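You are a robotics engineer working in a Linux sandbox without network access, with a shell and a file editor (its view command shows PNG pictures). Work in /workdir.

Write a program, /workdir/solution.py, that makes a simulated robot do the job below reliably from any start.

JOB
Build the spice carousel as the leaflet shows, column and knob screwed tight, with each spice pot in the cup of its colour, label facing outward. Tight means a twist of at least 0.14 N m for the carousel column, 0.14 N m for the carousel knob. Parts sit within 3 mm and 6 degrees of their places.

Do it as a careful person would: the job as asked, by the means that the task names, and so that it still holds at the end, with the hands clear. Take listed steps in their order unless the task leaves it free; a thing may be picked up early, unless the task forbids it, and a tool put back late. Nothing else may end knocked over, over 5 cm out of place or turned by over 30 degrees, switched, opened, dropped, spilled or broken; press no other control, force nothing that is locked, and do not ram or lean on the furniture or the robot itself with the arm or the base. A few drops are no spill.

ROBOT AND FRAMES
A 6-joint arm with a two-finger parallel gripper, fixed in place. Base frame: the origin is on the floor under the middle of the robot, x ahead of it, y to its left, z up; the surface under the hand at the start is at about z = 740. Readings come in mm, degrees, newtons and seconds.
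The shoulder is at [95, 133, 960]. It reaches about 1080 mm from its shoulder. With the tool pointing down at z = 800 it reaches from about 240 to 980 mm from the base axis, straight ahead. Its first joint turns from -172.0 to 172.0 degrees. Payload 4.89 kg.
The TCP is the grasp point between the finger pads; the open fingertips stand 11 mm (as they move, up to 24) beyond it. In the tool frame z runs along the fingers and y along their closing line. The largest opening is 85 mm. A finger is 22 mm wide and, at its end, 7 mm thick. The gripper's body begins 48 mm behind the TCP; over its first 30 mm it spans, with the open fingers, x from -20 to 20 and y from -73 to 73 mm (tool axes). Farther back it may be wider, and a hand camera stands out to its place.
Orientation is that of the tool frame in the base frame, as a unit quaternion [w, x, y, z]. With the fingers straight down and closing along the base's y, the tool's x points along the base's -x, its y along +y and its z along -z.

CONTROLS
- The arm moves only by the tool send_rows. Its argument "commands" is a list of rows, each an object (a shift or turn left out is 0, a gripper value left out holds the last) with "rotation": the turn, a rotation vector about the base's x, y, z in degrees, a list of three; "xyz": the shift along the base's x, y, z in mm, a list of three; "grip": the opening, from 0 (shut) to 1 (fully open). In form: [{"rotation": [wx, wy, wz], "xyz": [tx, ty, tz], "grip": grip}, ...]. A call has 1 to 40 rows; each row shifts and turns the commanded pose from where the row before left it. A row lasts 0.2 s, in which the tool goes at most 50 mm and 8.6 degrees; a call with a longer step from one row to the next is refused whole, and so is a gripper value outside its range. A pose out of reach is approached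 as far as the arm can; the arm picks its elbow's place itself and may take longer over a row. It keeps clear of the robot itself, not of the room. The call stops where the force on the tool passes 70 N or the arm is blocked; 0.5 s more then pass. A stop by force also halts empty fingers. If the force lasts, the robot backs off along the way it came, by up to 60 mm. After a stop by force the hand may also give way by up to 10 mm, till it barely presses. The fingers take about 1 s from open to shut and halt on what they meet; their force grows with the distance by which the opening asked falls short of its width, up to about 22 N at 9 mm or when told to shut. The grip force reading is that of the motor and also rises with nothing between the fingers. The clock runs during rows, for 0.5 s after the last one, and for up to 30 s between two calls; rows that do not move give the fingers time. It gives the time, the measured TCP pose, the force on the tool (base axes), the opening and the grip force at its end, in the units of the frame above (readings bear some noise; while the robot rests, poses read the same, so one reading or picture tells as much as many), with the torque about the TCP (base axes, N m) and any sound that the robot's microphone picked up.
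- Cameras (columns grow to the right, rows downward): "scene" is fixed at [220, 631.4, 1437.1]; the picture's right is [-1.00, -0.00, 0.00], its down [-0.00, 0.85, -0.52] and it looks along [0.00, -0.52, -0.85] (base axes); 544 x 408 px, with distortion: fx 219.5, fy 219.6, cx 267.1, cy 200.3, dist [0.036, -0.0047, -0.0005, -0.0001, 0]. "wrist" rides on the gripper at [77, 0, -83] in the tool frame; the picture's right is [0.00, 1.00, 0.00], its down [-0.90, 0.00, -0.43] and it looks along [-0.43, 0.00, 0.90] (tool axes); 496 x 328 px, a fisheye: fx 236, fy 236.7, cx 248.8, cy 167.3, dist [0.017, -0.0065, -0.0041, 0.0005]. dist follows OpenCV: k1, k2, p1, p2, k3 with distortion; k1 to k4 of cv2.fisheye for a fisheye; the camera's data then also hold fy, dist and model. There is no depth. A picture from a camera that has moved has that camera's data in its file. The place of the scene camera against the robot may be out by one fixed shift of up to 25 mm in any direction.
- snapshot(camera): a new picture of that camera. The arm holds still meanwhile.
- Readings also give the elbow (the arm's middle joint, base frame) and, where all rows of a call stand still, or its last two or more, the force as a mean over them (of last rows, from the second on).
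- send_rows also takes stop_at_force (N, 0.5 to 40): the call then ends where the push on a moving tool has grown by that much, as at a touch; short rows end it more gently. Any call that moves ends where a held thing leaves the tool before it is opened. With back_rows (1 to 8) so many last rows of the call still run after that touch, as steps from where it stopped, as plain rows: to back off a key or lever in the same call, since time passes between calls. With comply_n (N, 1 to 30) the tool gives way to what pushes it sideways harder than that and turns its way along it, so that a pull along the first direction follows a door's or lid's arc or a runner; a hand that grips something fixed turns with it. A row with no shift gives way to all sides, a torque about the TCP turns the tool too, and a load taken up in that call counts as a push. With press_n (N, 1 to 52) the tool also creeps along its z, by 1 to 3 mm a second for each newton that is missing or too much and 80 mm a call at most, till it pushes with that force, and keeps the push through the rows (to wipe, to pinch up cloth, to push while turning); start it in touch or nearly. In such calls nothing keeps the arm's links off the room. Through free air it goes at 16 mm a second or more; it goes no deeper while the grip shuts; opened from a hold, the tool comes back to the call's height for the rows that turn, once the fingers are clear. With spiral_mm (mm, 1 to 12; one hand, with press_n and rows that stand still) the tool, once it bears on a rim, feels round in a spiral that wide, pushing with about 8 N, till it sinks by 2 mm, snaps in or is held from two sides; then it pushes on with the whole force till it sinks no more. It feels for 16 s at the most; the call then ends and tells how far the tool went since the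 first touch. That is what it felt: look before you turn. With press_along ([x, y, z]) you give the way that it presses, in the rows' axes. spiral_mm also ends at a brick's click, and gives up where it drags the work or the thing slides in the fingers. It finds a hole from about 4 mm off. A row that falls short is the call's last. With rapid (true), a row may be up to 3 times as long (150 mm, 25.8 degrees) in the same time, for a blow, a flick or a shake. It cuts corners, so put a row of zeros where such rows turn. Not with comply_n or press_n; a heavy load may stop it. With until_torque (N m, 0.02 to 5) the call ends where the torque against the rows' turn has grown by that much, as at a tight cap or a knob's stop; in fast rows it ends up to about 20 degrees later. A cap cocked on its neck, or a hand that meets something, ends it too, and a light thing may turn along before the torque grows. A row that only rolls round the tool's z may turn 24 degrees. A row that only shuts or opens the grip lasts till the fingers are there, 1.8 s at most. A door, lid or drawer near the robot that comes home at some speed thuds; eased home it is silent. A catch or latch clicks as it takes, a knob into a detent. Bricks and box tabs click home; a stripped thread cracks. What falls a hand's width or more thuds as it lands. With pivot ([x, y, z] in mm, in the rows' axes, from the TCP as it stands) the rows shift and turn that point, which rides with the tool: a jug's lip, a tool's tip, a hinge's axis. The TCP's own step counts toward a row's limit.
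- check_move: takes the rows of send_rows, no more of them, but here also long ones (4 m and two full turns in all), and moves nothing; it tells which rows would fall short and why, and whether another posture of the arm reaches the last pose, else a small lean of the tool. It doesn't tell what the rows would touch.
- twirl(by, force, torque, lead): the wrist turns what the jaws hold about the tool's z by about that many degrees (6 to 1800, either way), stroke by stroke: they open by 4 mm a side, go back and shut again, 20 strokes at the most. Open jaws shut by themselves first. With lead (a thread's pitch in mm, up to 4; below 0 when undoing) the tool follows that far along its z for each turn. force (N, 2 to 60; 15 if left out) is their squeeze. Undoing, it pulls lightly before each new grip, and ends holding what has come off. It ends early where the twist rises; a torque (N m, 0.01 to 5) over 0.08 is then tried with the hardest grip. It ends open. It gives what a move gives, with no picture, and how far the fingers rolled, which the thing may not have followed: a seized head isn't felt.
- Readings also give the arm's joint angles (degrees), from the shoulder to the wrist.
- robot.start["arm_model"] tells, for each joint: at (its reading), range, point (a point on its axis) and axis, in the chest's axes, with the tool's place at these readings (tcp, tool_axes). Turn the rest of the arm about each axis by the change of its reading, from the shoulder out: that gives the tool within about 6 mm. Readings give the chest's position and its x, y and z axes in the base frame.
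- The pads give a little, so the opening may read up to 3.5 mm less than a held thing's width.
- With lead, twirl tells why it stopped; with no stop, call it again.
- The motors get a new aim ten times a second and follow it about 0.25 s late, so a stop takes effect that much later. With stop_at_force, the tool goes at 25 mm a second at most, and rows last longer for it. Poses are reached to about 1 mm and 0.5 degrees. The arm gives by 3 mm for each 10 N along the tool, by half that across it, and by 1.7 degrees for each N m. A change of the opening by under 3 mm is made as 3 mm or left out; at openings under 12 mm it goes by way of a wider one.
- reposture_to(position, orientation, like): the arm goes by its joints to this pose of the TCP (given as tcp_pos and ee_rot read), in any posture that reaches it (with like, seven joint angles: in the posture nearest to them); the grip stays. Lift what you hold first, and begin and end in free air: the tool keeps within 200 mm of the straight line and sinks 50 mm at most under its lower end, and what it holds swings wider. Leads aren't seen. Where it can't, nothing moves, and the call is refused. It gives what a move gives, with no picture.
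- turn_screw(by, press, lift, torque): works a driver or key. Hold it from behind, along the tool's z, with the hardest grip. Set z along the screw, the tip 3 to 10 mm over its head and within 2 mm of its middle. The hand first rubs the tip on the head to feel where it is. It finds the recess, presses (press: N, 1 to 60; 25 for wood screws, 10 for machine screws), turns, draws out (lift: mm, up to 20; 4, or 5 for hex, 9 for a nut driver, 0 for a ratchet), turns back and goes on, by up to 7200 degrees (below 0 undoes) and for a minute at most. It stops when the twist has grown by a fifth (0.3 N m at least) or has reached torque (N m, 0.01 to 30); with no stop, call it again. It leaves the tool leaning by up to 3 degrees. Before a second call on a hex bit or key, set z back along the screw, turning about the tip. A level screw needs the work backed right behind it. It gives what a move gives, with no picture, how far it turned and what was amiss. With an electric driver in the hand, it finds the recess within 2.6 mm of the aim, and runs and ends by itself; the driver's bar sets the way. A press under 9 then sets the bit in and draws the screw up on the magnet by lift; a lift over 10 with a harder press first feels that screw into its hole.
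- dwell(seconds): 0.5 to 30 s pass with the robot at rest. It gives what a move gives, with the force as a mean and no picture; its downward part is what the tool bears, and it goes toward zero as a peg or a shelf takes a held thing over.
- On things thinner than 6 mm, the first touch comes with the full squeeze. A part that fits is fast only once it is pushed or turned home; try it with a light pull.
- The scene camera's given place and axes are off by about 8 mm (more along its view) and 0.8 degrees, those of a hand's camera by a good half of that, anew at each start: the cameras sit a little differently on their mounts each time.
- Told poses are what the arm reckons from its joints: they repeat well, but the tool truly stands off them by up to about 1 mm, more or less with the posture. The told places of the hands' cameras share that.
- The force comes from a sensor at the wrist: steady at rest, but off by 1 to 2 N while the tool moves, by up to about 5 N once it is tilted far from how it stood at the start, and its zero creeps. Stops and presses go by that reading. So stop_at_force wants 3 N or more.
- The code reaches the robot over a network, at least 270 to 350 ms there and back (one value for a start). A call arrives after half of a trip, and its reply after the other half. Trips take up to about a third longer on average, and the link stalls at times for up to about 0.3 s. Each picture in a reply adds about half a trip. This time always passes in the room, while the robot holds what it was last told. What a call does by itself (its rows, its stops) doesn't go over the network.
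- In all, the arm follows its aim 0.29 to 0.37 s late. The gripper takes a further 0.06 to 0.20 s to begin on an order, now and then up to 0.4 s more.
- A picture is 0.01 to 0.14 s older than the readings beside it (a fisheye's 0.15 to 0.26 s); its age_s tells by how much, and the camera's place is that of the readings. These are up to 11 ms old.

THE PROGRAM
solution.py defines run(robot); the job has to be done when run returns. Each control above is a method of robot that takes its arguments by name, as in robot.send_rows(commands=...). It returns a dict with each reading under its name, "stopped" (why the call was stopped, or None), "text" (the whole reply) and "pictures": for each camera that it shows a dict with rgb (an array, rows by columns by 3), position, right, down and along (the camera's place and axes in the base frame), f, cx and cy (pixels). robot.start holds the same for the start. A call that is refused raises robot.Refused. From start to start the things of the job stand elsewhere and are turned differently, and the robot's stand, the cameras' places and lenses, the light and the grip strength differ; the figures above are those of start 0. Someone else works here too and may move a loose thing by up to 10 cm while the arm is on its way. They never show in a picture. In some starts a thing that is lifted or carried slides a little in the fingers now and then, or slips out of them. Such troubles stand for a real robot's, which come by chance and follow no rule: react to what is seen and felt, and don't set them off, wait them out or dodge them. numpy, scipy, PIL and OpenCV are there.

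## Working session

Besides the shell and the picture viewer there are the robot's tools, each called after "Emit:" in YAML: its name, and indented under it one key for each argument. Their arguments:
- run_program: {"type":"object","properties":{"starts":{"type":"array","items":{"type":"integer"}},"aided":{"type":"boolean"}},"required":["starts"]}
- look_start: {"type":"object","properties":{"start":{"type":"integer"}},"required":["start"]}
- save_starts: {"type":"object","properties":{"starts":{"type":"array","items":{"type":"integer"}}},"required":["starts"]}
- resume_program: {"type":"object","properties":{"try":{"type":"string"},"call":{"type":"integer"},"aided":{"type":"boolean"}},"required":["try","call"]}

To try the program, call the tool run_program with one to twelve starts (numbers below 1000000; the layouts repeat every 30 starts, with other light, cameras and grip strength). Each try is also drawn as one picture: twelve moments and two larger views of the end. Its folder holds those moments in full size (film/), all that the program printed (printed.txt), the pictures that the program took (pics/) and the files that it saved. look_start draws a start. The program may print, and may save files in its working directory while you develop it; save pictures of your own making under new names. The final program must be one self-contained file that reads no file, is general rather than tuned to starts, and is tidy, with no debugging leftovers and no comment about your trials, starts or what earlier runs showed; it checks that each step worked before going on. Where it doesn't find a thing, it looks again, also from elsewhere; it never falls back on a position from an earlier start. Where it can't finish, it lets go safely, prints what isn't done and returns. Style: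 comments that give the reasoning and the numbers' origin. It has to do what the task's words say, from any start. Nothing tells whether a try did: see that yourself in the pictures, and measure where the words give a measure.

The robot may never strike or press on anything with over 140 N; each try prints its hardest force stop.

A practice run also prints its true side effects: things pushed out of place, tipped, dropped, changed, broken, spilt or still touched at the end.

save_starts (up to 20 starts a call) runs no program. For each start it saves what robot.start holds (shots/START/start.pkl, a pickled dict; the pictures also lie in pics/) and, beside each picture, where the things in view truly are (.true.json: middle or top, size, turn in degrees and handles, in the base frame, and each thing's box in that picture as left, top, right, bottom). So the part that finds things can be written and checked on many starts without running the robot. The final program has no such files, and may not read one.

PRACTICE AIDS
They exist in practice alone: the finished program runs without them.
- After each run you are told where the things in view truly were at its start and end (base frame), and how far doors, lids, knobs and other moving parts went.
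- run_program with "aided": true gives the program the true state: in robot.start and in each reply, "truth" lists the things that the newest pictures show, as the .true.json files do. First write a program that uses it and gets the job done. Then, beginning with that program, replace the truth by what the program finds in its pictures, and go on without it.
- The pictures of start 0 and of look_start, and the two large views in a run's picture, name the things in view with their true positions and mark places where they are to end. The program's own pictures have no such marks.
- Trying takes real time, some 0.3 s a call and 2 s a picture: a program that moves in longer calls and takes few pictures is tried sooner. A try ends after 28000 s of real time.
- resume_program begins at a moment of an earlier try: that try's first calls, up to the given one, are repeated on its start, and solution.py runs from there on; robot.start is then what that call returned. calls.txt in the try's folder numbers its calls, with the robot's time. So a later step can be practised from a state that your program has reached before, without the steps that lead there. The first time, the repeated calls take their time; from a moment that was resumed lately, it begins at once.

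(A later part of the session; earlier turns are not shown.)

```bash
cd /workdir && cat src/g_plan.py src/z_dev.py; cat off.py lg.sh
```

```text
# ---------------------------------------------------------------- grasps and routes

# How each kind is held: the height of the pads' contact on the part, how far in from the fingertips
# that lies, the opening that passes the part with 6 to 8 mm a side, and the width that the jaws then read.
Hold = namedtuple('Hold', 'height depth opening width')
HOLDS = {'bearing': Hold(4.5, 3, 50, 35), 'wheel': Hold(19, 11, 46, 31.5), 'column': Hold(63, 6.5, 42, 25.5),
         'knob': Hold(10, 6, 46, 29.7), 'pot': Hold(44, 15, 57, 44)}
STAND_OFF = 90      # drawn back this far from a grasp, fingers and load are clear above the 74 mm pots
APPROACH = np.array([0, 12, 25, 45, 65, STAND_OFF])     # where the way to a grasp is checked
SLIDE = 45          # the deepest grip, a pot's, lets its load sink this far before it is lost
HOVER = SLIDE + 5   # a load waits this high over its seat's top
LEAST_GAP = 3


def grip_on(part, yaw, pitch, places, table):
    """A pose of the hand in the part's frame whose fingertips clear the table with the part at these places."""
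    hold = HOLDS[part.kind]
    tip = fingertip(hold.width)
    grip = backed(hand_pose(UP * hold.height, yaw, pitch), tip - hold.depth)
    corners = np.array([(-11, 0, tip), (11, 0, tip)])
    lack = max((table + 1.2 - apply(T @ grip, corners)[:, 2].min()) / max(-(T @ grip)[2, 2], 0.1) for T in places)
    return backed(grip, max(lack, 0)) if lack < hold.depth else None


def load_body(part, grip):
    return balls(apply(inverse(grip), part.rim_points()))


def rise_over(scene, part, goal):
    """How far above its goal a part hovers, clear of the cup or the spindle that it goes into."""
    if norm((goal[:3, 3] - scene.base.foot)[:2]) > 20:
        return HOVER + CUP_TOP - PLATE_TOP
    return HOVER + max(other.foot[2] + other.height for other in scene.built if other.kind != 'pot') - goal[2, 3]


def path_gaps(scene, paths, body, without=()):
    """The least gap along each of several paths of poses; negative for one that the arm cannot follow."""
    gaps = np.full(len(paths), -99.0)
    # The fingers never point less than 27 degrees down, and they close along a nearly level line.
    able = (paths[:, 0, 2, 2] < -0.45) & (abs(paths[:, 0, 2, 1]) < 0.35) & reachable(paths).all(1)
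    if able.any():
        gaps[able] = scene.clearance(paths[able].reshape(-1, 4, 4), body, without).reshape(able.sum(), -1).min(1)
    return gaps


def placing_merits(scene, part, grip, goals, coming_from):
    """How well the part can be brought to each goal in that grip; minus infinity where it cannot."""
    places = np.array(goals) @ grip
    rises = [rise_over(scene, part, goal) for goal in goals]
    paths = np.array([[backed(place, step) for step in APPROACH] + [shifted(place, UP * rise)]
                      for place, rise in zip(places, rises)])
    gaps = path_gaps(scene, paths, hand_body(HOLDS[part.kind].opening), [part])
    # Best are room to spare, a camera that looks in at the carousel from outside, and little spinning on the way.
    inward = unit((scene.base.foot - places[:, :3, 3] + 0.02 * (scene.base.foot - SHOULDER)) * [1, 1, 0])
    merits = (np.minimum(gaps, 15) - 3 * (places[:, :3, 0] * inward).sum(1) - 20 * abs(places[:, 2, 1])
              - abs(last_joint(places) - last_joint(coming_from)) / 90)
    return np.where(gaps < LEAST_GAP, -np.inf, merits)


def plan_grasp(scene, part, goals, may_lean=True):
    """The grip and the goal that suit each other with most room to spare, or None.

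    The fingers point straight down where they can, and lean only for reach or room.  A fallen part
    is stood up by a quarter turn about the closing line, with the hand leaning half of that each way.
    """
    hand = hand_body(HOLDS[part.kind].opening)
    first_yaw = 0 if part.upright else bearing_of(part.pose[2, :3])     # this one closes along a level line
    half_way = (tilt_of(part.pose) + tilt_of(goals[0])) / 2
    best, best_merit = None, -np.inf
    for leans in [(0,)] + [(12, -12), (25, -25), (40, -40)] * may_lean:
        for yaw, lean, side in itertools.product(first_yaw + np.arange(0, 360, 10), leans, (1, -1)[:1 + (half_way > 5)]):
            grip = grip_on(part, yaw, side * half_way * (half_way > 5) + lean, [part.pose, goals[0]], scene.table)
            if grip is None:
                continue
            pick = part.pose @ grip
            path = np.array([backed(pick, step) for step in APPROACH])
            pick_gap = path_gaps(scene, path[None], hand)[0]
            if pick_gap < LEAST_GAP:
                continue
            # The part may start out in a cup or against something; it just must not dig in further.
            load_gaps = scene.clearance(path, load_body(part, grip), [part])
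            if load_gaps[1:].min() < min(1, load_gaps[0] - 6):
                continue
            merits = (placing_merits(scene, part, grip, goals, pick) + min(pick_gap, 15)
                      - abs(last_joint(pick)) / 180 - 20 * abs(pick[2, 1]))
            if merits.max() > best_merit:
                best, best_merit = (grip, goals[merits.argmax()]), merits.max()
        if best:
            return best
    return None


def plan_route(scene, start, end, body, without=()):
    """Corners of the shortest clear route through stations above both ends and above the table's middle."""
    # Anything loose may have been moved since it was seen, so the way across should clear the pots.
    floor = scene.table + 85 + max((T[2, 3] - apply(T, body[:, :3])[:, 2] + body[:, 3]).max() for T in (start, end))
    # Between the robot and the leaflet, 500 mm out, the hand has room for any turn.
    hub = SHOULDER + 500 * heading(bearing_of(start[:3, 3] + end[:3, 3] - 2 * SHOULDER))
    stations = [start, end]
    for height in floor + np.array([0, 40, 90, 150, 220]):
        for T, pull in itertools.product((start, end), (0, 140)):
            place = T[:3, 3] + pull * unit((hub - T[:3, 3]) * [1, 1, 0]) + UP * max(0, height - T[2, 3])
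            if all(norm(place - other[:3, 3]) > 5 for other in (start, end)):
                stations.append(posed(place, T[:3, 2], last_joint(T)))
        stations.append(posed(np.array([*hub[:2], height]), unit(start[:3, 2] + end[:3, 2]),
                              (last_joint(start) + last_joint(end)) / 2))
    start_gap = scene.clearance(start[None], body, without)[0]

    def cost(A, B):
        low = min(A[2, 3], B[2, 3]) < floor - 1 and norm((A - B)[:2, 3]) > 30
        return norm((A - B)[:3, 3]) + norm(turn_between(A, B)) + 40 + 500 * low

    def clear(A, B, margin):
        poses = between(A, B, 15)
        from_start, from_end = norm(poses[:, :3, 3] - start[:3, 3]), norm(poses[:, :3, 3] - end[:3, 3])
        # The ends may be as tight as a grasp is; the margin is wanted as the hand gets away from them.
        wanted = np.minimum(margin, np.minimum(min(2, start_gap - 1) + 0.1 * from_start, 0.1 * from_end))
        return (reachable(poses) | (from_start < 30)).all() and (scene.clearance(poses, body, without) > wanted).all()

    for margin in (12, 4):
        queue, reached = [(0, 0, [0])], set()       # A*, with a leg checked only when its turn comes
        while queue:
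            _, spent, route = heapq.heappop(queue)
            here = stations[route[-1]]
            if route[-1] in reached or (len(route) > 1 and not clear(stations[route[-2]], here, margin)):
                continue
            if here is end:
                return [stations[k] for k in route[1:]]
            reached.add(route[-1])
            for k, there in enumerate(stations):
                total = spent + cost(here, there)
                heapq.heappush(queue, (total + norm((there - end)[:3, 3]), total, route + [k]))
    raise Trouble('there is no clear route')




# ======== development harness (not part of the final program)
import pickle, time, traceback, builtins
NAMES={'chilli':'red','curry':'yellow','pepper':'green','salt':'blue','five':'orange','garlic':'purple','cumin':'teal','ginger':'pink'}
LOG=open('log.txt','w'); DEV=dict(calls=0,truth={},job=None,n=0,t=0,notes=[])
def log(*a):
    LOG.write('[%d %.0f] '%(DEV['calls'],DEV['t'])+' '.join(str(np.round(x,2).tolist()) if isinstance(x,(np.ndarray,float,np.floating)) else str(x) for x in a)+'\n'); LOG.flush()
def print(*a):
    log('PRINT',*a); t=' '.join(map(str,a))
    if 'is in its place' not in t: DEV['notes'].append('[%d]'%DEV['calls']+t)
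def tmatch(part,truth):
    c=[t for t in truth if t['name'].endswith(part.kind) and (part.kind not in('pot','wheel') or NAMES.get(t['name'].split()[0],t['name'].split()[0])==part.name.split()[0])]
    return min(c,key=lambda t:norm(part.middle-t['centre'])) if c else None
def terr(part):
    t=tmatch(part,DEV.get('last',[])) if part.pose is not None else None
    if not t: return 'no truth'
    return 'true %s yaw %s tilt %s | est-true %s dyaw %.1f tilt %.1f'%(t['centre'],t['yaw'],t['tilt'],np.round(part.middle-t['centre'],1).tolist(),wrap(bearing_of(part.pose[:3,0])-t['yaw']+90),tilt_of(part.pose))
class Spy:
    def __init__(s,r): s.r=r; s.start=r.start; s.Refused=r.Refused
    def __getattr__(s,k):
        def f(**kw):
            if k=='send_rows' and DEV.get('drop') is not None and DEV['job'].load and not set(kw)-{'commands'}:
                rows=kw['commands']
                if DEV['drop']<len(rows):
                    n=DEV['drop']; DEV['drop']=None; log('SABOTAGE',DEV['job'].load.name)
                    r=dict(f(commands=rows[:n]+[dict(rows[n],grip=1.0)]+[{}]*3)); r['stopped']='sabotage'; return r
                DEV['drop']-=len(rows)
            r=getattr(s.r,k)(**kw); DEV['calls']+=1; DEV['t']=r.get('time',DEV['t'])
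            if 'truth' in r:
                DEV['last']=r['truth']; ld=DEV['job'].load
                for t in r['truth']:
                    if 'bearing' in t['name']: continue
                    o=DEV['truth'].get(t['name']); DEV['truth'][t['name']]=t
                    if o and (norm(np.subtract(o['centre'],t['centre']))>4 or abs(wrap(o['yaw']-t['yaw']))>5) and not (ld and tmatch(ld,[t])): log('MOVED',t['name'],o['centre'],o['yaw'],'->',t['centre'],t['yaw'],'tilt',t['tilt'])
                if ld and 'left' in (r.get('stopped') or ''): log('SLIP',ld.name,terr(ld))
            if k=='twirl' and not DEV.get('keys'): DEV['keys']=1; log(list(r))
            if k=='snapshot':
                DEV['n']+=1; j=DEV['job']
                if kw['camera']=='wrist':
                    st=dict(error=j.camera.error,told=j.camera.told,scene=j.scene,load=j.load,grip=j.grip)
                    pickle.dump(dict(r,tcp_pos=j.arm.reading['tcp_pos'],ee_rot=j.arm.reading['ee_rot'],width=j.arm.width,state=plain(st)),open('snap_%03d_%d.pkl'%(DEV['n'],DEV['calls']),'wb'))
                log('  snap',DEV['n'])
            else:
                known=('time','tcp_pos','ee_rot','ft_force','ft_torque','width','grasp_force','joint angles','elbow','chest','joints allow','truth','stopped')
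                extra=[l[:150] for l in r['text'].split('\n') if not l.startswith(known)]
                log('  ',k,len(kw.get('commands',[])),{a:b for a,b in kw.items() if a!='commands'} or '',r['tcp_pos'],'F',r['ft_force'],'Tz',r['ft_torque'][2],'w',r['width'],r['stopped'] or '',extra or '')
            return r
        return f
def plain(o):
    if isinstance(o,(Part,Leaflet,Scene)): return {'__':type(o).__name__,**plain(o.__dict__)}
    if isinstance(o,dict): return {k:plain(v) for k,v in o.items()}
    if isinstance(o,list): return [plain(v) for v in o]
    return o
def traced(cls,name,after=None):
    f=getattr(cls,name)
    def g(self,*a,**k):
        p=[x for x in a if isinstance(x,Part)] or ([self.load] if getattr(self,'load',None) else [])
        t0=time.process_time()
        r=f(self,*a,**k)
        log(name,p[0].name if p else '','->',np.round(r,2).tolist() if isinstance(r,(tuple,float)) else r if isinstance(r,(bool,np.bool_)) else '',terr(p[0]) if p else '',after(self) if after else '','cpu %.1f'%(time.process_time()-t0))
        return r
    setattr(cls,name,g)
for n_ in ('measure','find_upright','placing_error','find_carousel'): traced(Scene,n_)
traced(Scene,'track_carousel',lambda s:terr(s.top_tier()[0]))
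for n_ in ('measure_load','lower_onto','screw_tight','shift','recover','mount','spot'): traced(Job,n_)
_settle=Scene.settle
def settle(self,part,views,spot):
    t0=time.process_time(); r=_settle(self,part,views,spot); log('  settle',part.name,'at',spot,'agree',float(r.agreement),terr(r),'cpu %.1f'%(time.process_time()-t0)); return r
Scene.settle=settle
_pg=plan_grasp
def plan_grasp(scene,part,goals,**k):
    t0=time.process_time(); r=_pg(scene,part,goals,**k); log('plan_grasp',part.name,'tilt %.0f'%tilt_of(part.pose),'->',None if r is None else 'hand tilt %.0f / %.0f'%(180-tilt_of(part.pose@r[0]),180-tilt_of(r[1]@r[0])),'cpu %.1f'%(time.process_time()-t0)); return r
_ml=Job.measure_load
def ml(self,view):
    g=self.grip.copy(); _ml(self,view); d=inverse(g)@self.grip
    if norm(d[:3,3])>1 or norm(turn_between(g,self.grip))>2: log('REGRIP',d[:3,3],turn_between(g,self.grip)); DEV['notes'].append('[%d]regrip %s %.0f/%.0f'%(DEV['calls'],self.load.name,norm(d[:3,3]),norm(turn_between(g,self.grip))))
Job.measure_load=ml
traced(Job,'survey',lambda j:'table %.1f cal %s'%(j.scene.table,np.round(j.camera.error[:3,3],1)))
def judge(T):
    g={t['name']:t for t in T}; out=[]; B=g.get('carousel base') or g.get('black carousel wheel') or g.get('white carousel wheel')
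    if not B: return 'no base seen'
    B=np.array(B['centre'][:2]); worst=0; n=0
    for t in T:
        c=np.array(t['centre']); r=norm(c[:2]-B); nm=t['name']; z=t['foot_top_z'][0]-740
        if nm.endswith('pot'):
            col=NAMES[nm.split()[0]]; up=col in('purple','teal','pink','orange'); w=g.get(('white' if up else 'black')+' carousel wheel')
            k={'yellow':0,'green':1,'blue':2,'red':3,'purple':0,'teal':1,'pink':2,'orange':3}[col]
            az=w['yaw']+90*k if w else float(bearing_of(c[:2]-B)); e=norm(c[:2]-B-66*heading(az)[:2]); la=wrap(t['yaw']-90-az); worst=max(worst,abs(la)); n+=1
            if e>2.5 or abs(la)>4.5 or abs(z-(137 if up else 27))>2.5 or t['tilt']>3: out.append('%s e%.1f label%.0f z%.0f tilt%s'%(col,e,la,z,t['tilt']))
        elif nm!='leaflet' and 'base' not in nm:
            zs={'thrust bearing':(14,124),'black carousel wheel':(23,),'white carousel wheel':(133,),'carousel column':(54,),'carousel knob':(164,)}[nm]; n+=1
            if r>2 or min(abs(z-q) for q in zs)>(3 if 'wheel' in nm else 1.1): out.append('%s r%.1f z%.0f'%(nm,r,z))
    return ('BAD '+'; '.join(out) if out else 'GOOD')+' seen %d worst label %.0f'%(n,worst)
_init=Job.__init__
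def init(self,robot): DEV['job']=self; _init(self,robot)
Job.__init__=init
SABOTAGE=%SAB%
RNG=np.random.default_rng()
_take=Job.take
def take(self,part,grip):
    if RNG.random()<SABOTAGE and DEV.get('drops',0)<3: DEV['drop']=int(RNG.integers(1,26)); DEV['drops']=DEV.get('drops',0)+1
    else: DEV['drop']=None
    return _take(self,part,grip)
Job.take=take
real_run=run
def run(robot):
    spy=Spy(robot)
    try: real_run(spy)
    except Exception: log(traceback.format_exc()); DEV['notes'].append('CRASH '+traceback.format_exc()[-300:])
    if 'truth' in robot.start:
        T={}
        for cam in ('scene','wrist'):
            for t in spy.snapshot(camera=cam)['truth']: T[t['name'],tuple(t['centre'])]=t
        DEV['notes'].append(judge(list(T.values()))); log(list(T.values()))
    log(DEV['notes']); builtins.print(' '.join(DEV['notes'][:-1])[-420:]+' '+DEV['notes'][-1][:90])
"""offline helpers"""
import glob,pickle,sys,time
from mont import mont
for f in sorted(glob.glob('/workdir/src/[a-y]_*.py')): exec(compile(open(f).read(),f,'exec'))
def kind_of(n):
    for k in SOLIDS:
        if n.endswith(k): return k
def true_part(t):
    k=kind_of(t['name']); yaw=t['yaw']-(90 if k=='pot' else 0)
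    return Part(k,t['name'],pose([*t['centre'][:2],t['foot_top_z'][0]],(0,0,yaw)))
def load_run(d):
    s=int(d.split('start')[-1]); fs=sorted(glob.glob(d+'/snap_*.pkl')); rs=[pickle.load(open(f,'rb')) for f in fs]
    r=rs[0]; tool=pose(r['tcp_pos']); tool[:3,:3]=Rotation.from_quat(np.roll(r['ee_rot'],-1)).as_matrix()
    cam=Camera(r,tool); V=[]
    for f,r in zip(fs,rs):
        v=View(r['pictures']['wrist'],cam,r['tcp_pos'],r['width']); v.tag=f.split('snap_')[1][:-4]; v.truth=r['truth']; V.append(v)
    T={}
    for v in V:
        for t in v.truth: T[t['name']+(str(int(t['centre'][1]>t['centre'][0])) if 'bear' in t['name'] else '')]=t
    return cam,V,T
def draw(v,parts,s=2,others=None):
    im=cv2.resize(np.clip(v.image[...,::-1]*1.3,0,255).astype(np.uint8),None,fx=s,fy=s,interpolation=cv2.INTER_CUBIC)
    for c in cv2.findContours(v.free,cv2.RETR_LIST,cv2.CHAIN_APPROX_NONE)[0]: cv2.polylines(im,[c*s],True,(0,255,255))
    for p in parts:
        t=Trace(p,v,others or parts)
        for q,w in zip(t.pixels,t.support()): im[min(int((q[1]+.5)*s),im.shape[0]-1),min(int((q[0]+.5)*s),im.shape[1]-1)]=(0,255,0) if w>.4 else (255,0,255)
    return im
RUNS=sorted(glob.glob('/workdir/runs/014_*'))

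NAMES={'chilli':'red','curry':'yellow','pepper':'green','salt':'blue','five':'orange','garlic':'purple','cumin':'teal','ginger':'pink'}
def match(part,truth):
    c=[t for t in truth if kind_of(t['name'])==part.kind and (part.kind not in('pot','wheel') or NAMES.get(t['name'].split()[0],t['name'].split()[0])==part.name.split()[0])]
    return min(c,key=lambda t:norm(part.middle-t['centre'])) if c else None
def err(part,truth):
    t=match(part,truth); e=norm(part.middle[:2]-t['centre'][:2])
    return '%.1f'%e+('/%.0f'%wrap(bearing_of(part.pose[:3,0])-t['yaw']+90) if part.kind in('pot','wheel') else '')

def unplain(o):
    if isinstance(o,dict):
        if '__' in o:
            x=object.__new__(globals()[o['__']]); x.__dict__.update({k:unplain(v) for k,v in o.items() if k!='__'})
            if o['__']=='Part': x.solid=np.array(SOLIDS[x.kind],float)
            return x
        return {k:unplain(v) for k,v in o.items()}
    if isinstance(o,list): return [unplain(v) for v in o]
    return o
def snap(run,start,call):
    f=glob.glob('/workdir/runs/%03d_start%d/snap_*_%d.pkl'%(run,start,call))[0]
    return snapf(f)
def snapf(f):
    r=pickle.load(open(f,'rb')); st=unplain(r['state']); cam=object.__new__(Camera); cam.error,cam.told=st['error'],st['told']
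    v=View(r['pictures']['wrist'],cam,r['tcp_pos'],r['width']); v.truth=r.get('truth'); v.r=r; sc=st['scene']
    sc.built=[sc.parts[p.name] for p in sc.built]
    v.scene=sc; v.load=sc.parts[st['load'].name] if st['load'] else None; v.grip=st['grip']
    return v
#!/bin/bash
# lg.sh run start from to
awk -v a=$3 -v b=$4 '{n=substr($1,2)+0} n>=a&&n<=b' runs/$1_start$2/log.txt | sed -e "s/; the commanded pose.*measured one//; s/; the commanded pose now.*got//; s/\['mean force[^]]*\]'\]//; s/'mean force[^]]*\]', //; s/the force on the tool changed by as much as was asked/TOUCH/; s/ cpu [0-9.]*//; s/send_rows/rows/; s/stopped in row/@/; s/\.0\b//g; s/'press_along': \[0, 0, -1\]//; s/  */ /g" | grep -v " snap " | cut -c1-${5:-215}
```

```bash
cd /workdir && sed -n 1,290p src/h_job.py
```

```text
# ---------------------------------------------------------------- the job

PITCH = 1.25                            # of both threads, M8
THREAD = {'column': 5.0, 'knob': 7.5}   # how far each sinks from the thread's start to its seat: 4 and 6 turns
TIGHT = 0.14                            # N m, from the task
MOST_TURN = 6                           # degrees, from the task
MOST_OFFSET = 5                         # cups and spindles hold a part to 1 mm; one that missed is over 10 mm off
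ATTEMPTS = 8                            # at one step
SURVEY_HEIGHT = 315                     # 40 mm of air between the open fingertips and the leaflet's top


class Job:
    def __init__(self, robot):
        self.robot = robot
        self.arm = Arm(robot)
        self.camera = Camera(robot.start, self.arm.pose)
        self.scene = Scene()
        self.load = self.grip = None        # the part in the hand, and the hand's pose in its frame
        self.current = None                 # the part that a trouble would be about

    # ---- moving and looking

    def look(self):
        picture = self.robot.snapshot(camera='wrist')['pictures']['wrist']
        return View(picture, self.camera, self.arm.pose[:3, 3], self.arm.width)

    def travel(self, target, opening=None):
        body = hand_body(self.arm.width)
        if opening is not None:
            body = np.concatenate([body, hand_body(opening)])
        if self.load:       # with room for it to slide down the pads on the way
            load = load_body(self.load, self.grip)
            down = -SLIDE * unit(self.arm.aim[2, :3] + target[2, :3])
            body = np.concatenate([body, load, load + [*down / 2, 0], load + [*down, 0]])
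        route = plan_route(self.scene, self.arm.aim, target, body, [self.load])
        self.arm.move(route, step=30 if self.load else 45, opening=opening)

    def within_reach(self, target):
        """A pose of the open hand, drawn towards the middle of the work as far as reach and room demand."""
        hub = SHOULDER + 520 * heading(bearing_of(self.scene.base.foot - SHOULDER) if self.scene.built else 45)
        for share in np.arange(0, 1.01, 0.04):
            near = shifted(target, share * (hub - target[:3, 3]) * [1, 1, 0])
            if reachable(near) and self.scene.clearance(near[None], hand_body(FULL_OPENING))[0] > 20:
                return near
        raise Trouble('there is no room to look')

    def view_from(self, target):
        self.travel(self.within_reach(target), FULL_OPENING)
        return self.look()

    def view_over(self, place, height, turn=0, pitch=0):
        """A picture with the fingers pointing at a place on the table, the camera on the robot's side unless turned."""
        target = hand_pose(self.scene.on_table(place), bearing_of(self.scene.wall[:3, 0]) - 90 + turn, pitch)
        return self.view_from(backed(target, height))

    # ---- getting to know the scene

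    def sweep(self, number=0):
        """Pictures of the whole table in two rows.  Each further sweep looks from other places and sides."""
        wall = self.scene.wall
        along, deeper, turn = [(0, 0, 0), (-110, -40, 30), (110, 30, -30)][number]
        depth = (self.scene.base.foot - wall[:3, 3]) @ wall[:3, 1] + deeper
        lanes = along + np.array([230, 470, 730, 970])      # the table is 1200 mm long, from the wall on
        stops = [(x, depth + 50) for x in lanes] + [(x, depth - 130) for x in lanes[::-1]]
        return [self.view_over(apply(wall, np.array([x, y, 0])), SURVEY_HEIGHT, turn) for x, y in stops]

    def survey(self, number):
        """Finds everything and calibrates the camera.  Each further survey looks from other places."""
        scene, arm = self.scene, self.arm
        height = scene.table + SURVEY_HEIGHT
        arm.move([self.within_reach(shifted(arm.aim, UP * (height - arm.aim[2, 3])))], opening=FULL_OPENING)
        scene.parts, scene.built, scene.leaflet, scene.wall = {}, [], None, None
        self.camera.error = np.eye(4)
        # The table stands ahead and to the left.  Three pictures from a safe arc show nearly all of it.
        angles = [(10, 45, 80), (0, 30, 60, 85), (5, 25, 45, 65, 85)][number]
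        angles = angles if bearing_of(arm.pose[:3, 3] - SHOULDER) < 45 else angles[::-1]
        wide = [self.view_from(hand_pose([*(SHOULDER + (490 + 30 * number) * heading(a))[:2], height], a))
                for a in angles]
        scene.find_large_parts(wide, SHOULDER + 520 * heading(45))
        scene.find_surroundings(wide)
        # 190 mm keep the fingertips well above the column, which has not been found yet.
        close = [self.view_over(scene.base.foot, 190, *turn) for turn in ((-90, 0), (90, 0), (0, 22), (0, 0))]
        large = list(scene.parts.values())
        calibrate(self.camera, large, wide + close)
        for part in large:
            if any(trace.share > 0.5 and agreement([trace]) < 0.45 for trace in traces_of([part], wide + close, large)):
                raise Trouble(f'the {part.name} has moved')
        scene.name_cups(wide + close)
        for sweep in range(3):
            missing = scene.find_small_parts(self.sweep(sweep) + close * (sweep == 0))
            if not missing:
                break
        else:
            raise Trouble(f'not found: {", ".join(missing)}')
        scene.field = cv2.convexHull(np.float32([part.foot[:2] for part in scene.parts.values()]))
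        self.feel_table()
        calibrate(self.camera, large, wide + close)

    def free_spots(self, radius, near, without=()):
        """Places between the parts, so surely on the table, with room for a thing of that radius; the best first."""
        scene = self.scene
        grid = level_grid(scene.on_table(scene.base.foot), 500, 20).reshape(-1, 3)
        grid = grid[[cv2.pointPolygonTest(scene.field, tuple(p[:2]), True) > 0 for p in grid]]
        room = np.min([thing.distance(grid + UP * 3) for thing in scene.things(without)], 0)
        room = np.minimum(room, norm(grid - scene.base.foot) - WHEEL_RADIUS) - radius
        # Beyond 60 mm, further room is of no use to the hand, and a short way counts for more.
        merit = np.minimum(room, 60) - norm(grid - near) / 15
        spots = []
        for spot in grid[room > 5][np.argsort(-merit[room > 5])]:
            if all(norm(spot - other) > 50 for other in spots):
                spots.append(spot)
        return spots[:12]

    def feel_table(self):
        """Touches the table with the open fingertips, since the bearings are taken 1.5 mm above it."""
        scene, arm = self.scene, self.arm
        tip, body = fingertip(FULL_OPENING), hand_body(FULL_OPENING)
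        for spot, turn in itertools.product(self.free_spots(35, scene.base.foot), (0, -90, 90)):
            touch = hand_pose(spot + UP * (tip + 12), bearing_of(spot - SHOULDER) + turn)
            if path_gaps(scene, np.array([[backed(touch, d) for d in range(0, 101, 20)]]), body)[0] > 14:
                break
        else:
            return
        self.travel(backed(touch, 100), FULL_OPENING)
        if not arm.follow([touch], step=5, stop_at_force=5) and arm.follow([backed(touch, -24)], step=1, stop_at_force=4):
            change = arm.pose[2, 3] - tip - scene.table
            scene.table += change
            for thing in scene.things():
                thing.pose = shifted(thing.pose, UP * change)
        arm.move([backed(touch, 100)])

    def find_carousel(self):
        """Measures the carousel from above, wherever it has been pushed to.  Tells whether it was found."""
        scene = self.scene
        top = scene.top_tier()[0].foot[2] - scene.table
        if scene.track_carousel([self.view_over(scene.base.foot, top + 190)]):
            return True
        views = [self.view_over(scene.base.foot, top + 290, turn) for turn in (-40, 40)]
        return scene.find_carousel(views) and scene.track_carousel([self.view_over(scene.base.foot, top + 190)])

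    def search_for(self, part):
        """Finds a loose part in any attitude: near where it was, then all over the table.  Returns the views."""
        scene, centre = self.scene, part.middle
        side = 70 * scene.wall[:3, 0]
        views = [self.view_over(centre + offset, 290, turn) for offset, turn in ((side, 25), (-side, -25))]
        if scene.measure(part, views) or self.spot(part, views, centre, 230):
            return views
        for sweep in range(2):
            views = self.sweep(sweep)
            if self.spot(part, views, scene.base.foot, 660):
                return views
        raise Trouble(f'the {part.name} is not to be found')

    def spot(self, part, views, centre, half):
        """Picks a part out of wide views.  Unless it plainly stands on the table, close looks have to bear it out."""
        scene = self.scene
        if scene.find_upright(part, views, scene.on_table(centre), half):
            return True
        guesses = [scene.settle(part, views, spot) for spot in scene.odd_spots(part, views, centre, half)]
        for guess in sorted(guesses, key=lambda guess: -guess.agreement)[:2]:
            if guess.agreement < LEAST_AGREEMENT[part.kind] - 0.1:
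                break
            ground = apply(guess.pose, guess.rim_points())[:, 2].min()
            ground = scene.table if ground < scene.table + 6 else ground
            height = ground - scene.table + 130 + part.extent
            close = [self.view_over(guess.middle, height, turn, 15) for turn in (-90, 0, 90)]
            found = scene.settle(part, close, np.array([*guess.middle[:2], ground]))
            if scene.confirmed(found, close, found.agreement):
                part.pose = found.pose
                return True
        return False

    # ---- taking and putting

    def holds(self, part):
        """Whether the jaws stand at the part's width, or at that of its narrower top after a slide."""
        return -6 < self.arm.width - HOLDS[part.kind].width < 3.5

    def take(self, part, grip):
        """Looks at the part from above its grasp, grips it, lifts it and looks again."""
        arm, hold, self.current = self.arm, HOLDS[part.kind], part
        planned = part.pose @ grip
        self.travel(backed(planned, STAND_OFF), hold.opening)
        if not self.scene.measure(part, [self.look()]):
            raise Trouble(f'the {part.name} is not where it was')
        pick = part.pose @ grip
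        if norm(turn_between(planned, pick)) > 12:
            raise Trouble(f'the {part.name} has been turned')
        # Briskly till the fingertips are 8 mm short of the part, then by feel.
        reach = fingertip(hold.opening) - load_body(part, grip)[:, 2].min()
        arm.move([backed(pick, min(STAND_OFF, reach + 8))], step=25)
        if arm.follow([pick], step=4, stop_at_force=5) and norm((arm.pose - pick)[:3, 3]) > 2.5:
            raise Trouble(f'the fingers met something on their way to the {part.name}')
        hand = arm.pose
        arm.grip(0)
        if not self.holds(part):
            raise Trouble(f'the jaws read {arm.width:.0f} mm, which is not the {part.name}')
        # The jaws have pushed the part into their middle plane.
        closing = hand[:3, 1]
        part.pose = shifted(part.pose, closing * ((hand[:3, 3] - apply(part.pose, UP * hold.height)) @ closing))
        self.load, self.grip = part, inverse(part.pose) @ hand
        arm.move([backed(pick, STAND_OFF)], step=15)
        self.measure_load(self.look())

    def measure_load(self, view):
        """Checks how the load sits in the hand.  It may have slid down the pads, or swung about the closing line."""
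        part, tool = self.load, view.tool
        if not self.holds(part):
            raise Trouble(f'the {part.name} has slipped out')
        x, y, z = tool[:3, :3].T
        part.pose, hold = tool @ inverse(self.grip), HOLDS[part.kind]
        contact = apply(tool, UP * (fingertip(hold.width) - hold.depth))

        def fitted(trial, spread, search):
            turns = [spread * y] + [UP] * (part.kind == 'wheel')
            fit([trial], [view], Freedom([spread * x, y / 2, spread * z], turns, contact), search=search)
            return trial

        def evidence(trial):
            """Outline points that lie on edges, less the third of all that would by chance."""
            return (Trace(trial, view).support() - 0.35).sum()

        def swung(angle):
            """The best fit at about that swing, hanging from anywhere between the pads' middle and their ends."""
            trials = [part.at(pose(contact + lower * z, angle * y) @ pose(slide * z - contact) @ part.pose)
                      for lower in np.arange(0, hold.depth + 1, 3) for slide in np.arange(-6, min(SLIDE, part.height), 2)]
            return fitted(max(trials, key=evidence), 1.5, 2)
        best = kept = fitted(part.at(part.pose), 0.5, 0)
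        trace = Trace(kept, view)
        if agreement([trace]) < 0.8:
            # The grasp tells the pose better than one picture can, so a change has to gain the more, the larger it is.
            trials = [(swung(angle), 0.12 + abs(angle) / 600) for angle in range(-90, 91, 6)] + [(kept, 0)]
            best = max(trials, key=lambda trial: evidence(trial[0]) - trial[1] * len(trace.points))[0]
        if best is not kept or norm(kept.middle - part.middle) > 1.5:
            part.pose = best.pose
        # A slide may also turn a pot by some degrees.  Less is lost in the noise, much more is a misreading.
        read = part.at(part.pose)
        if part.kind == 'pot' and read_label(read, [view]) and 3 < norm(turn_between(part.pose, read.pose)) < 12:
            part.pose = read.pose
        self.grip = inverse(part.pose) @ tool

    def lower_onto(self, place, tolerance):
        """Lowers the load by feel till it bears, with the hand at the place.  Tells whether it got there."""
        arm = self.arm
        # 8 mm more allow for a wheel that dips; with no touch by then, there is nothing under the load.
        if not arm.follow([shifted(place, -UP * 8)], step=2, stop_at_force=4):
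            return False
        for radius in (3, 4):
            if arm.pose[2, 3] < place[2, 3] + tolerance or not self.holds(self.load):
                break
            # The clearances are under a millimetre, so a part often lands on a rim first.
            arm.send([{}] * 5, press_n=8, spiral_mm=radius, press_along=[0, 0, -1])
        if not self.holds(self.load):
            raise Trouble(f'the {self.load.name} has slipped out')
        return arm.pose[2, 3] < place[2, 3] + tolerance

    def let_go(self, part):
        """Opens the jaws and draws them off the part."""
        self.load = None
        self.arm.grip(HOLDS[part.kind].opening)
        self.arm.move([backed(self.arm.aim, STAND_OFF)], step=20)

    def fit_load(self, spin, planned_grip):
        """Brings the load over its goal, measures both in one picture, and lowers it home."""
        scene, arm, part = self.scene, self.arm, self.load

        def check_grip():
            # A slide is made up for on the way down, but screwing needs the whole grip, square to the thread.
            swing, slide = norm(self.grip[:3, 2] - planned_grip[:3, 2]), norm(self.grip[:3, 3] - planned_grip[:3, 3])
            if math.degrees(swing) > 5 or (part.kind in THREAD and slide > 4):
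                raise Trouble(f'the {part.name} has shifted in the fingers')
        for _ in range(4):
            check_grip()
            goal = scene.goal(part, spin)
            rise = UP * rise_over(scene, part, goal)
            hover = shifted(goal @ self.grip, rise)
            self.travel(hover)
            view = self.look()
            self.measure_load(view)
            check_grip()
            # A wheel in the hand hides the carousel; the picture after the step before has to do.
            if part.kind != 'wheel' and not scene.track_carousel([view]):
                raise Trouble('the carousel is not where it was')
            place = scene.goal(part, spin) @ self.grip
            if norm((place - hover)[:2, 3]) > 6 or norm(turn_between(place, hover)) > 6:
                continue
            # A thread starts only 5 mm below its stud's top; a cup or spindle has the part by 5 mm short of home.
            seat, tolerance = shifted(place, UP * THREAD.get(part.kind, 0)), 2.5 if part.kind in THREAD else 5
            if (not arm.follow([shifted(place, rise - UP * (HOVER - 7))], step=5, stop_at_force=4)
                    and self.lower_onto(seat, tolerance)):
```

```bash
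cd /workdir && sed -n 290,510p src/h_job.py
```

```text
                    and self.lower_onto(seat, tolerance)):
                return
            arm.move([shifted(arm.pose, UP * (hover[2, 3] - arm.pose[2, 3]))], step=10)
        raise Trouble(f'the {part.name} does not go home')

    def screw_tight(self, part):
        """Runs the part down its thread till the wrist's sensor feels the twist.  Tells whether it did."""
        self.load, rolled = None, 0         # from here on the thread holds it, and it must not be lifted again
        for _ in range(5):
            # Twice the twist asked for leaves a margin and is still short of what the pads can pass on.
            reply = self.arm.note(self.robot.twirl(by=1800, force=20, torque=2 * TIGHT, lead=PITCH))
            rolled += abs(reply['fingers rolled'])
            if 'torque' in (reply['stopped'] or ''):
                return rolled > 0.7 * 360 * THREAD[part.kind] / PITCH     # a thread that jams early is not home
        return False

    def goals(self, part):
        scene = self.scene
        if part.kind == 'pot':
            return [scene.goal(part)]
        if part.name == 'white wheel':       # cup above cup, as the leaflet shows
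            return [scene.goal(part, bearing_of(scene.parts['black wheel'].pose[:3, 0]))]
        # With a gap between two cups facing the leaflet, the hand has most room at all four.
        spins = bearing_of(scene.leaflet.pose[:3, 0]) + np.arange(45, 405, 90 if part.kind == 'wheel' else 45)
        return [scene.goal(part, spin) for spin in spins]

    def parking(self, part, on_side):
        """Poses in which a part may be put down, in one list for each free spot."""
        attitudes = [spun(a) for a in range(0, 360, 45)]
        if on_side:
            attitudes = [part.lying(a) @ spun(roll) for a in range(0, 360, 45) for roll in (0, 45, 90, 135)]
        room = part.extent if on_side else part.radius
        return [[shifted(T, spot) for T in attitudes] for spot in self.free_spots(room, part.middle, [part])]

    def set_down(self, goal):
        """Puts the load on the table, all the way from the pots' height by feel."""
        arm, part = self.arm, self.load
        self.travel(shifted(goal @ self.grip, UP * 80))
        self.measure_load(self.look())
        place = goal @ self.grip
        arm.move([shifted(place, UP * 80)], step=10)
        if not arm.follow([shifted(place, UP * 8)], step=5, stop_at_force=5):
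            arm.follow([shifted(place, -UP * 8)], step=2, stop_at_force=4)
        if arm.pose[2, 3] > place[2, 3] + 6 or not self.holds(part):
            arm.move([shifted(arm.pose, UP * 30)], step=10)
            raise Trouble(f'the {part.name} did not get down to the table')
        part.pose = goal
        self.let_go(part)
        if not self.scene.measure(part, [self.look()]):
            raise Trouble(f'the {part.name} does not rest where it was put')

    def shift(self, part):
        """Stands a part on a free spot.  One that is upside down gets there in two goes, by way of its side."""
        for goals in self.parking(part, on_side=tilt_of(part.pose) > 135):
            plan = plan_grasp(self.scene, part, goals)
            if plan:
                self.take(part, plan[0])
                return self.set_down(plan[1])
        raise Trouble(f'the {part.name} cannot be reached')

    # ---- the steps

    def mount(self, part):
        """Takes a part to its place on the carousel, and looks whether it sits right."""
        scene, self.current = self.scene, part
        for other in scene.loose:
            # The wheels are wider than the base, and the hand has to get at what stands beside them.
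            if other is not part and other.distance(scene.base.foot + WHEEL_RADIUS * CIRCLE + UP * 25).min() < 5:
                self.shift(other)
        for _ in range(4):
            # The wrist can only screw what it holds along its own axis.
            plan = part.upright and plan_grasp(scene, part, self.goals(part), may_lean=part.kind not in THREAD)
            if plan:
                break
            self.shift(part)
            if not self.find_carousel():
                raise Trouble('the carousel is not to be found')
        else:
            raise Trouble(f'there is no room to bring the {part.name} to its place')
        self.take(part, plan[0])
        spin = bearing_of(plan[1][:3, 0])
        self.fit_load(spin, plan[0])
        part.pose = scene.goal(part, spin)
        scene.built.append(part)
        tight = part.kind not in THREAD or self.screw_tight(part)
        self.let_go(part)
        if not tight:
            scene.built.remove(part)
            raise Unfinished(f'the {part.name} does not screw home')
        self.inspect([part], [self.look()], MOST_TURN - 2.5)      # less the worst error of a close reading
        tier = scene.top_tier()
        if len(tier) == 5 and part in tier:      # later pots may have jogged the earlier ones
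            self.inspect(tier[1:], self.overhead(), MOST_TURN)

    def inspect(self, parts, views, most_turn):
        """Strikes off a mounted part that does not sit right.  What is not plainly seen gets a look from above."""
        scene = self.scene

        def errors_in(views):
            tracked = scene.track_carousel(views)
            return [scene.placing_error(part, views) if tracked else (np.inf, 0) for part in parts]
        errors = errors_in(views)
        if max(errors)[0] > MOST_OFFSET and self.find_carousel():
            errors = errors_in(self.overhead())
        for part, (offset, turn) in zip(parts, errors):
            # What has been screwed home stays, whatever the pictures make of it.
            if (offset > MOST_OFFSET or abs(turn) > most_turn) and part.kind not in THREAD:
                scene.built.remove(part)
                self.current = part
                raise Trouble(f'the {part.name} does not sit right')

    def overhead(self):
        height = self.scene.top_tier()[0].foot[2] - self.scene.table + 190
        return [self.view_over(self.scene.base.foot, height, turn) for turn in (-60, 60)]

    def draw_back(self):
        """Draws the hand back along its fingers, out of whatever it was at, as far as there is room."""
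        path = np.array([backed(self.arm.aim, distance) for distance in range(0, STAND_OFF + 1, 10)])
        gaps = self.scene.clearance(path, hand_body(self.arm.width), [self.current])
        fine = reachable(path) & (gaps > min(gaps[0], LEAST_GAP) - 2) & (path[:, 2, 3] < self.scene.table + 330)
        count = np.cumprod(fine[1:]).sum()
        if count:
            self.arm.move([path[count]], step=15)

    def empty_hand(self):
        """Puts down what the hand still holds, or else opens it and draws it back."""
        arm, scene, part = self.arm, self.scene, self.load
        if part:
            part.pose = arm.pose @ inverse(self.grip)
        if part and self.holds(part):
            for goals in self.parking(part, on_side=False) + self.parking(part, on_side=True):
                merits = placing_merits(scene, part, self.grip, goals, arm.pose)
                if merits.max() > -np.inf:
                    return self.set_down(goals[merits.argmax()])
            raise Trouble(f'there is no room to put the {part.name} down')
        if part:        # it has dropped; straight down is the first guess
            part.pose = pose(scene.on_table(part.middle), UP * bearing_of(part.pose[:3, 0]))
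        self.load = None
        arm.grip(max(arm.width, HOLDS[self.current.kind].opening))
        self.draw_back()

    def recover(self):
        """After a trouble: empties the hand, and finds the carousel, the part and its neighbours anew."""
        scene, part = self.scene, self.current
        self.empty_hand()
        seen = self.find_carousel()
        views = self.search_for(part) if part not in scene.built else []
        # Whatever moved the part may have moved those near it as well.
        for other in scene.loose:
            shown = [t for t in traces_of([other], views, scene.things()) if t.share > 0.7]
            if other is not part and len(shown) > 1 and not scene.measure(other, views):
                self.search_for(other)
        if not (seen or not part.upright or self.find_carousel()):      # a fallen wheel may be hiding it
            raise Trouble('the carousel is not to be found')

    def steps(self):
        """The leaflet's order.  Opposite cups are filled in turn, which keeps a wheel level."""
        parts = self.scene.parts
        lower, upper = ([f'{parts[wheel].cups[k]} pot' for k in (0, 2, 1, 3)] for wheel in ('black wheel', 'white wheel'))
        stack = list(STACK)
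        return [parts[name] for name in stack[:3] + lower + stack[3:] + upper]

    def missing(self):
        return [part for part in self.steps() if part not in self.scene.built]

    def get_to_know(self):
        for number in range(3):
            try:
                self.survey(number)
                if self.find_carousel():
                    return
            except Trouble as trouble:
                print(f'Looking around: {trouble}.')
        self.scene.built = []
        raise Unfinished('the parts were not all found')

    def build(self):
        self.get_to_know()
        troubles, troubled = Counter(), False
        while troubled or self.missing():
            try:
                if troubled:
                    self.recover()
                    troubled = False
                    continue
                part = self.missing()[0]
                self.mount(part)
                print(f'The {part.name} is in its place.')
            except Trouble as trouble:
                print(f'At the {part.name}: {trouble}.')
                troubled = True
                troubles[part.name] += 1
                if troubles[part.name] == ATTEMPTS:
                    raise Unfinished(trouble) from trouble

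    def give_up(self):
        """Leaves the hand empty and clear.  With no better place, a load goes straight down onto what is below."""
        arm = self.arm
        try:
            if self.current:
                self.empty_hand()
        except Trouble:
            if self.load:
                arm.follow([shifted(arm.aim, UP * (self.scene.table - arm.aim[2, 3]))], step=5, stop_at_force=4)
                arm.grip(HOLDS[self.load.kind].opening)
            arm.follow([shifted(arm.aim, UP * STAND_OFF)], step=5, stop_at_force=8)


def run(robot):
    job = Job(robot)
    try:
        job.build()
        print('The carousel is built.')
    except (Unfinished, robot.Refused) as reason:
        job.give_up()
        left = ', '.join(part.name for part in job.missing()) if job.scene.built else 'everything'
        print(f'Not done, because {reason}. Still to be mounted: {left}.')
```

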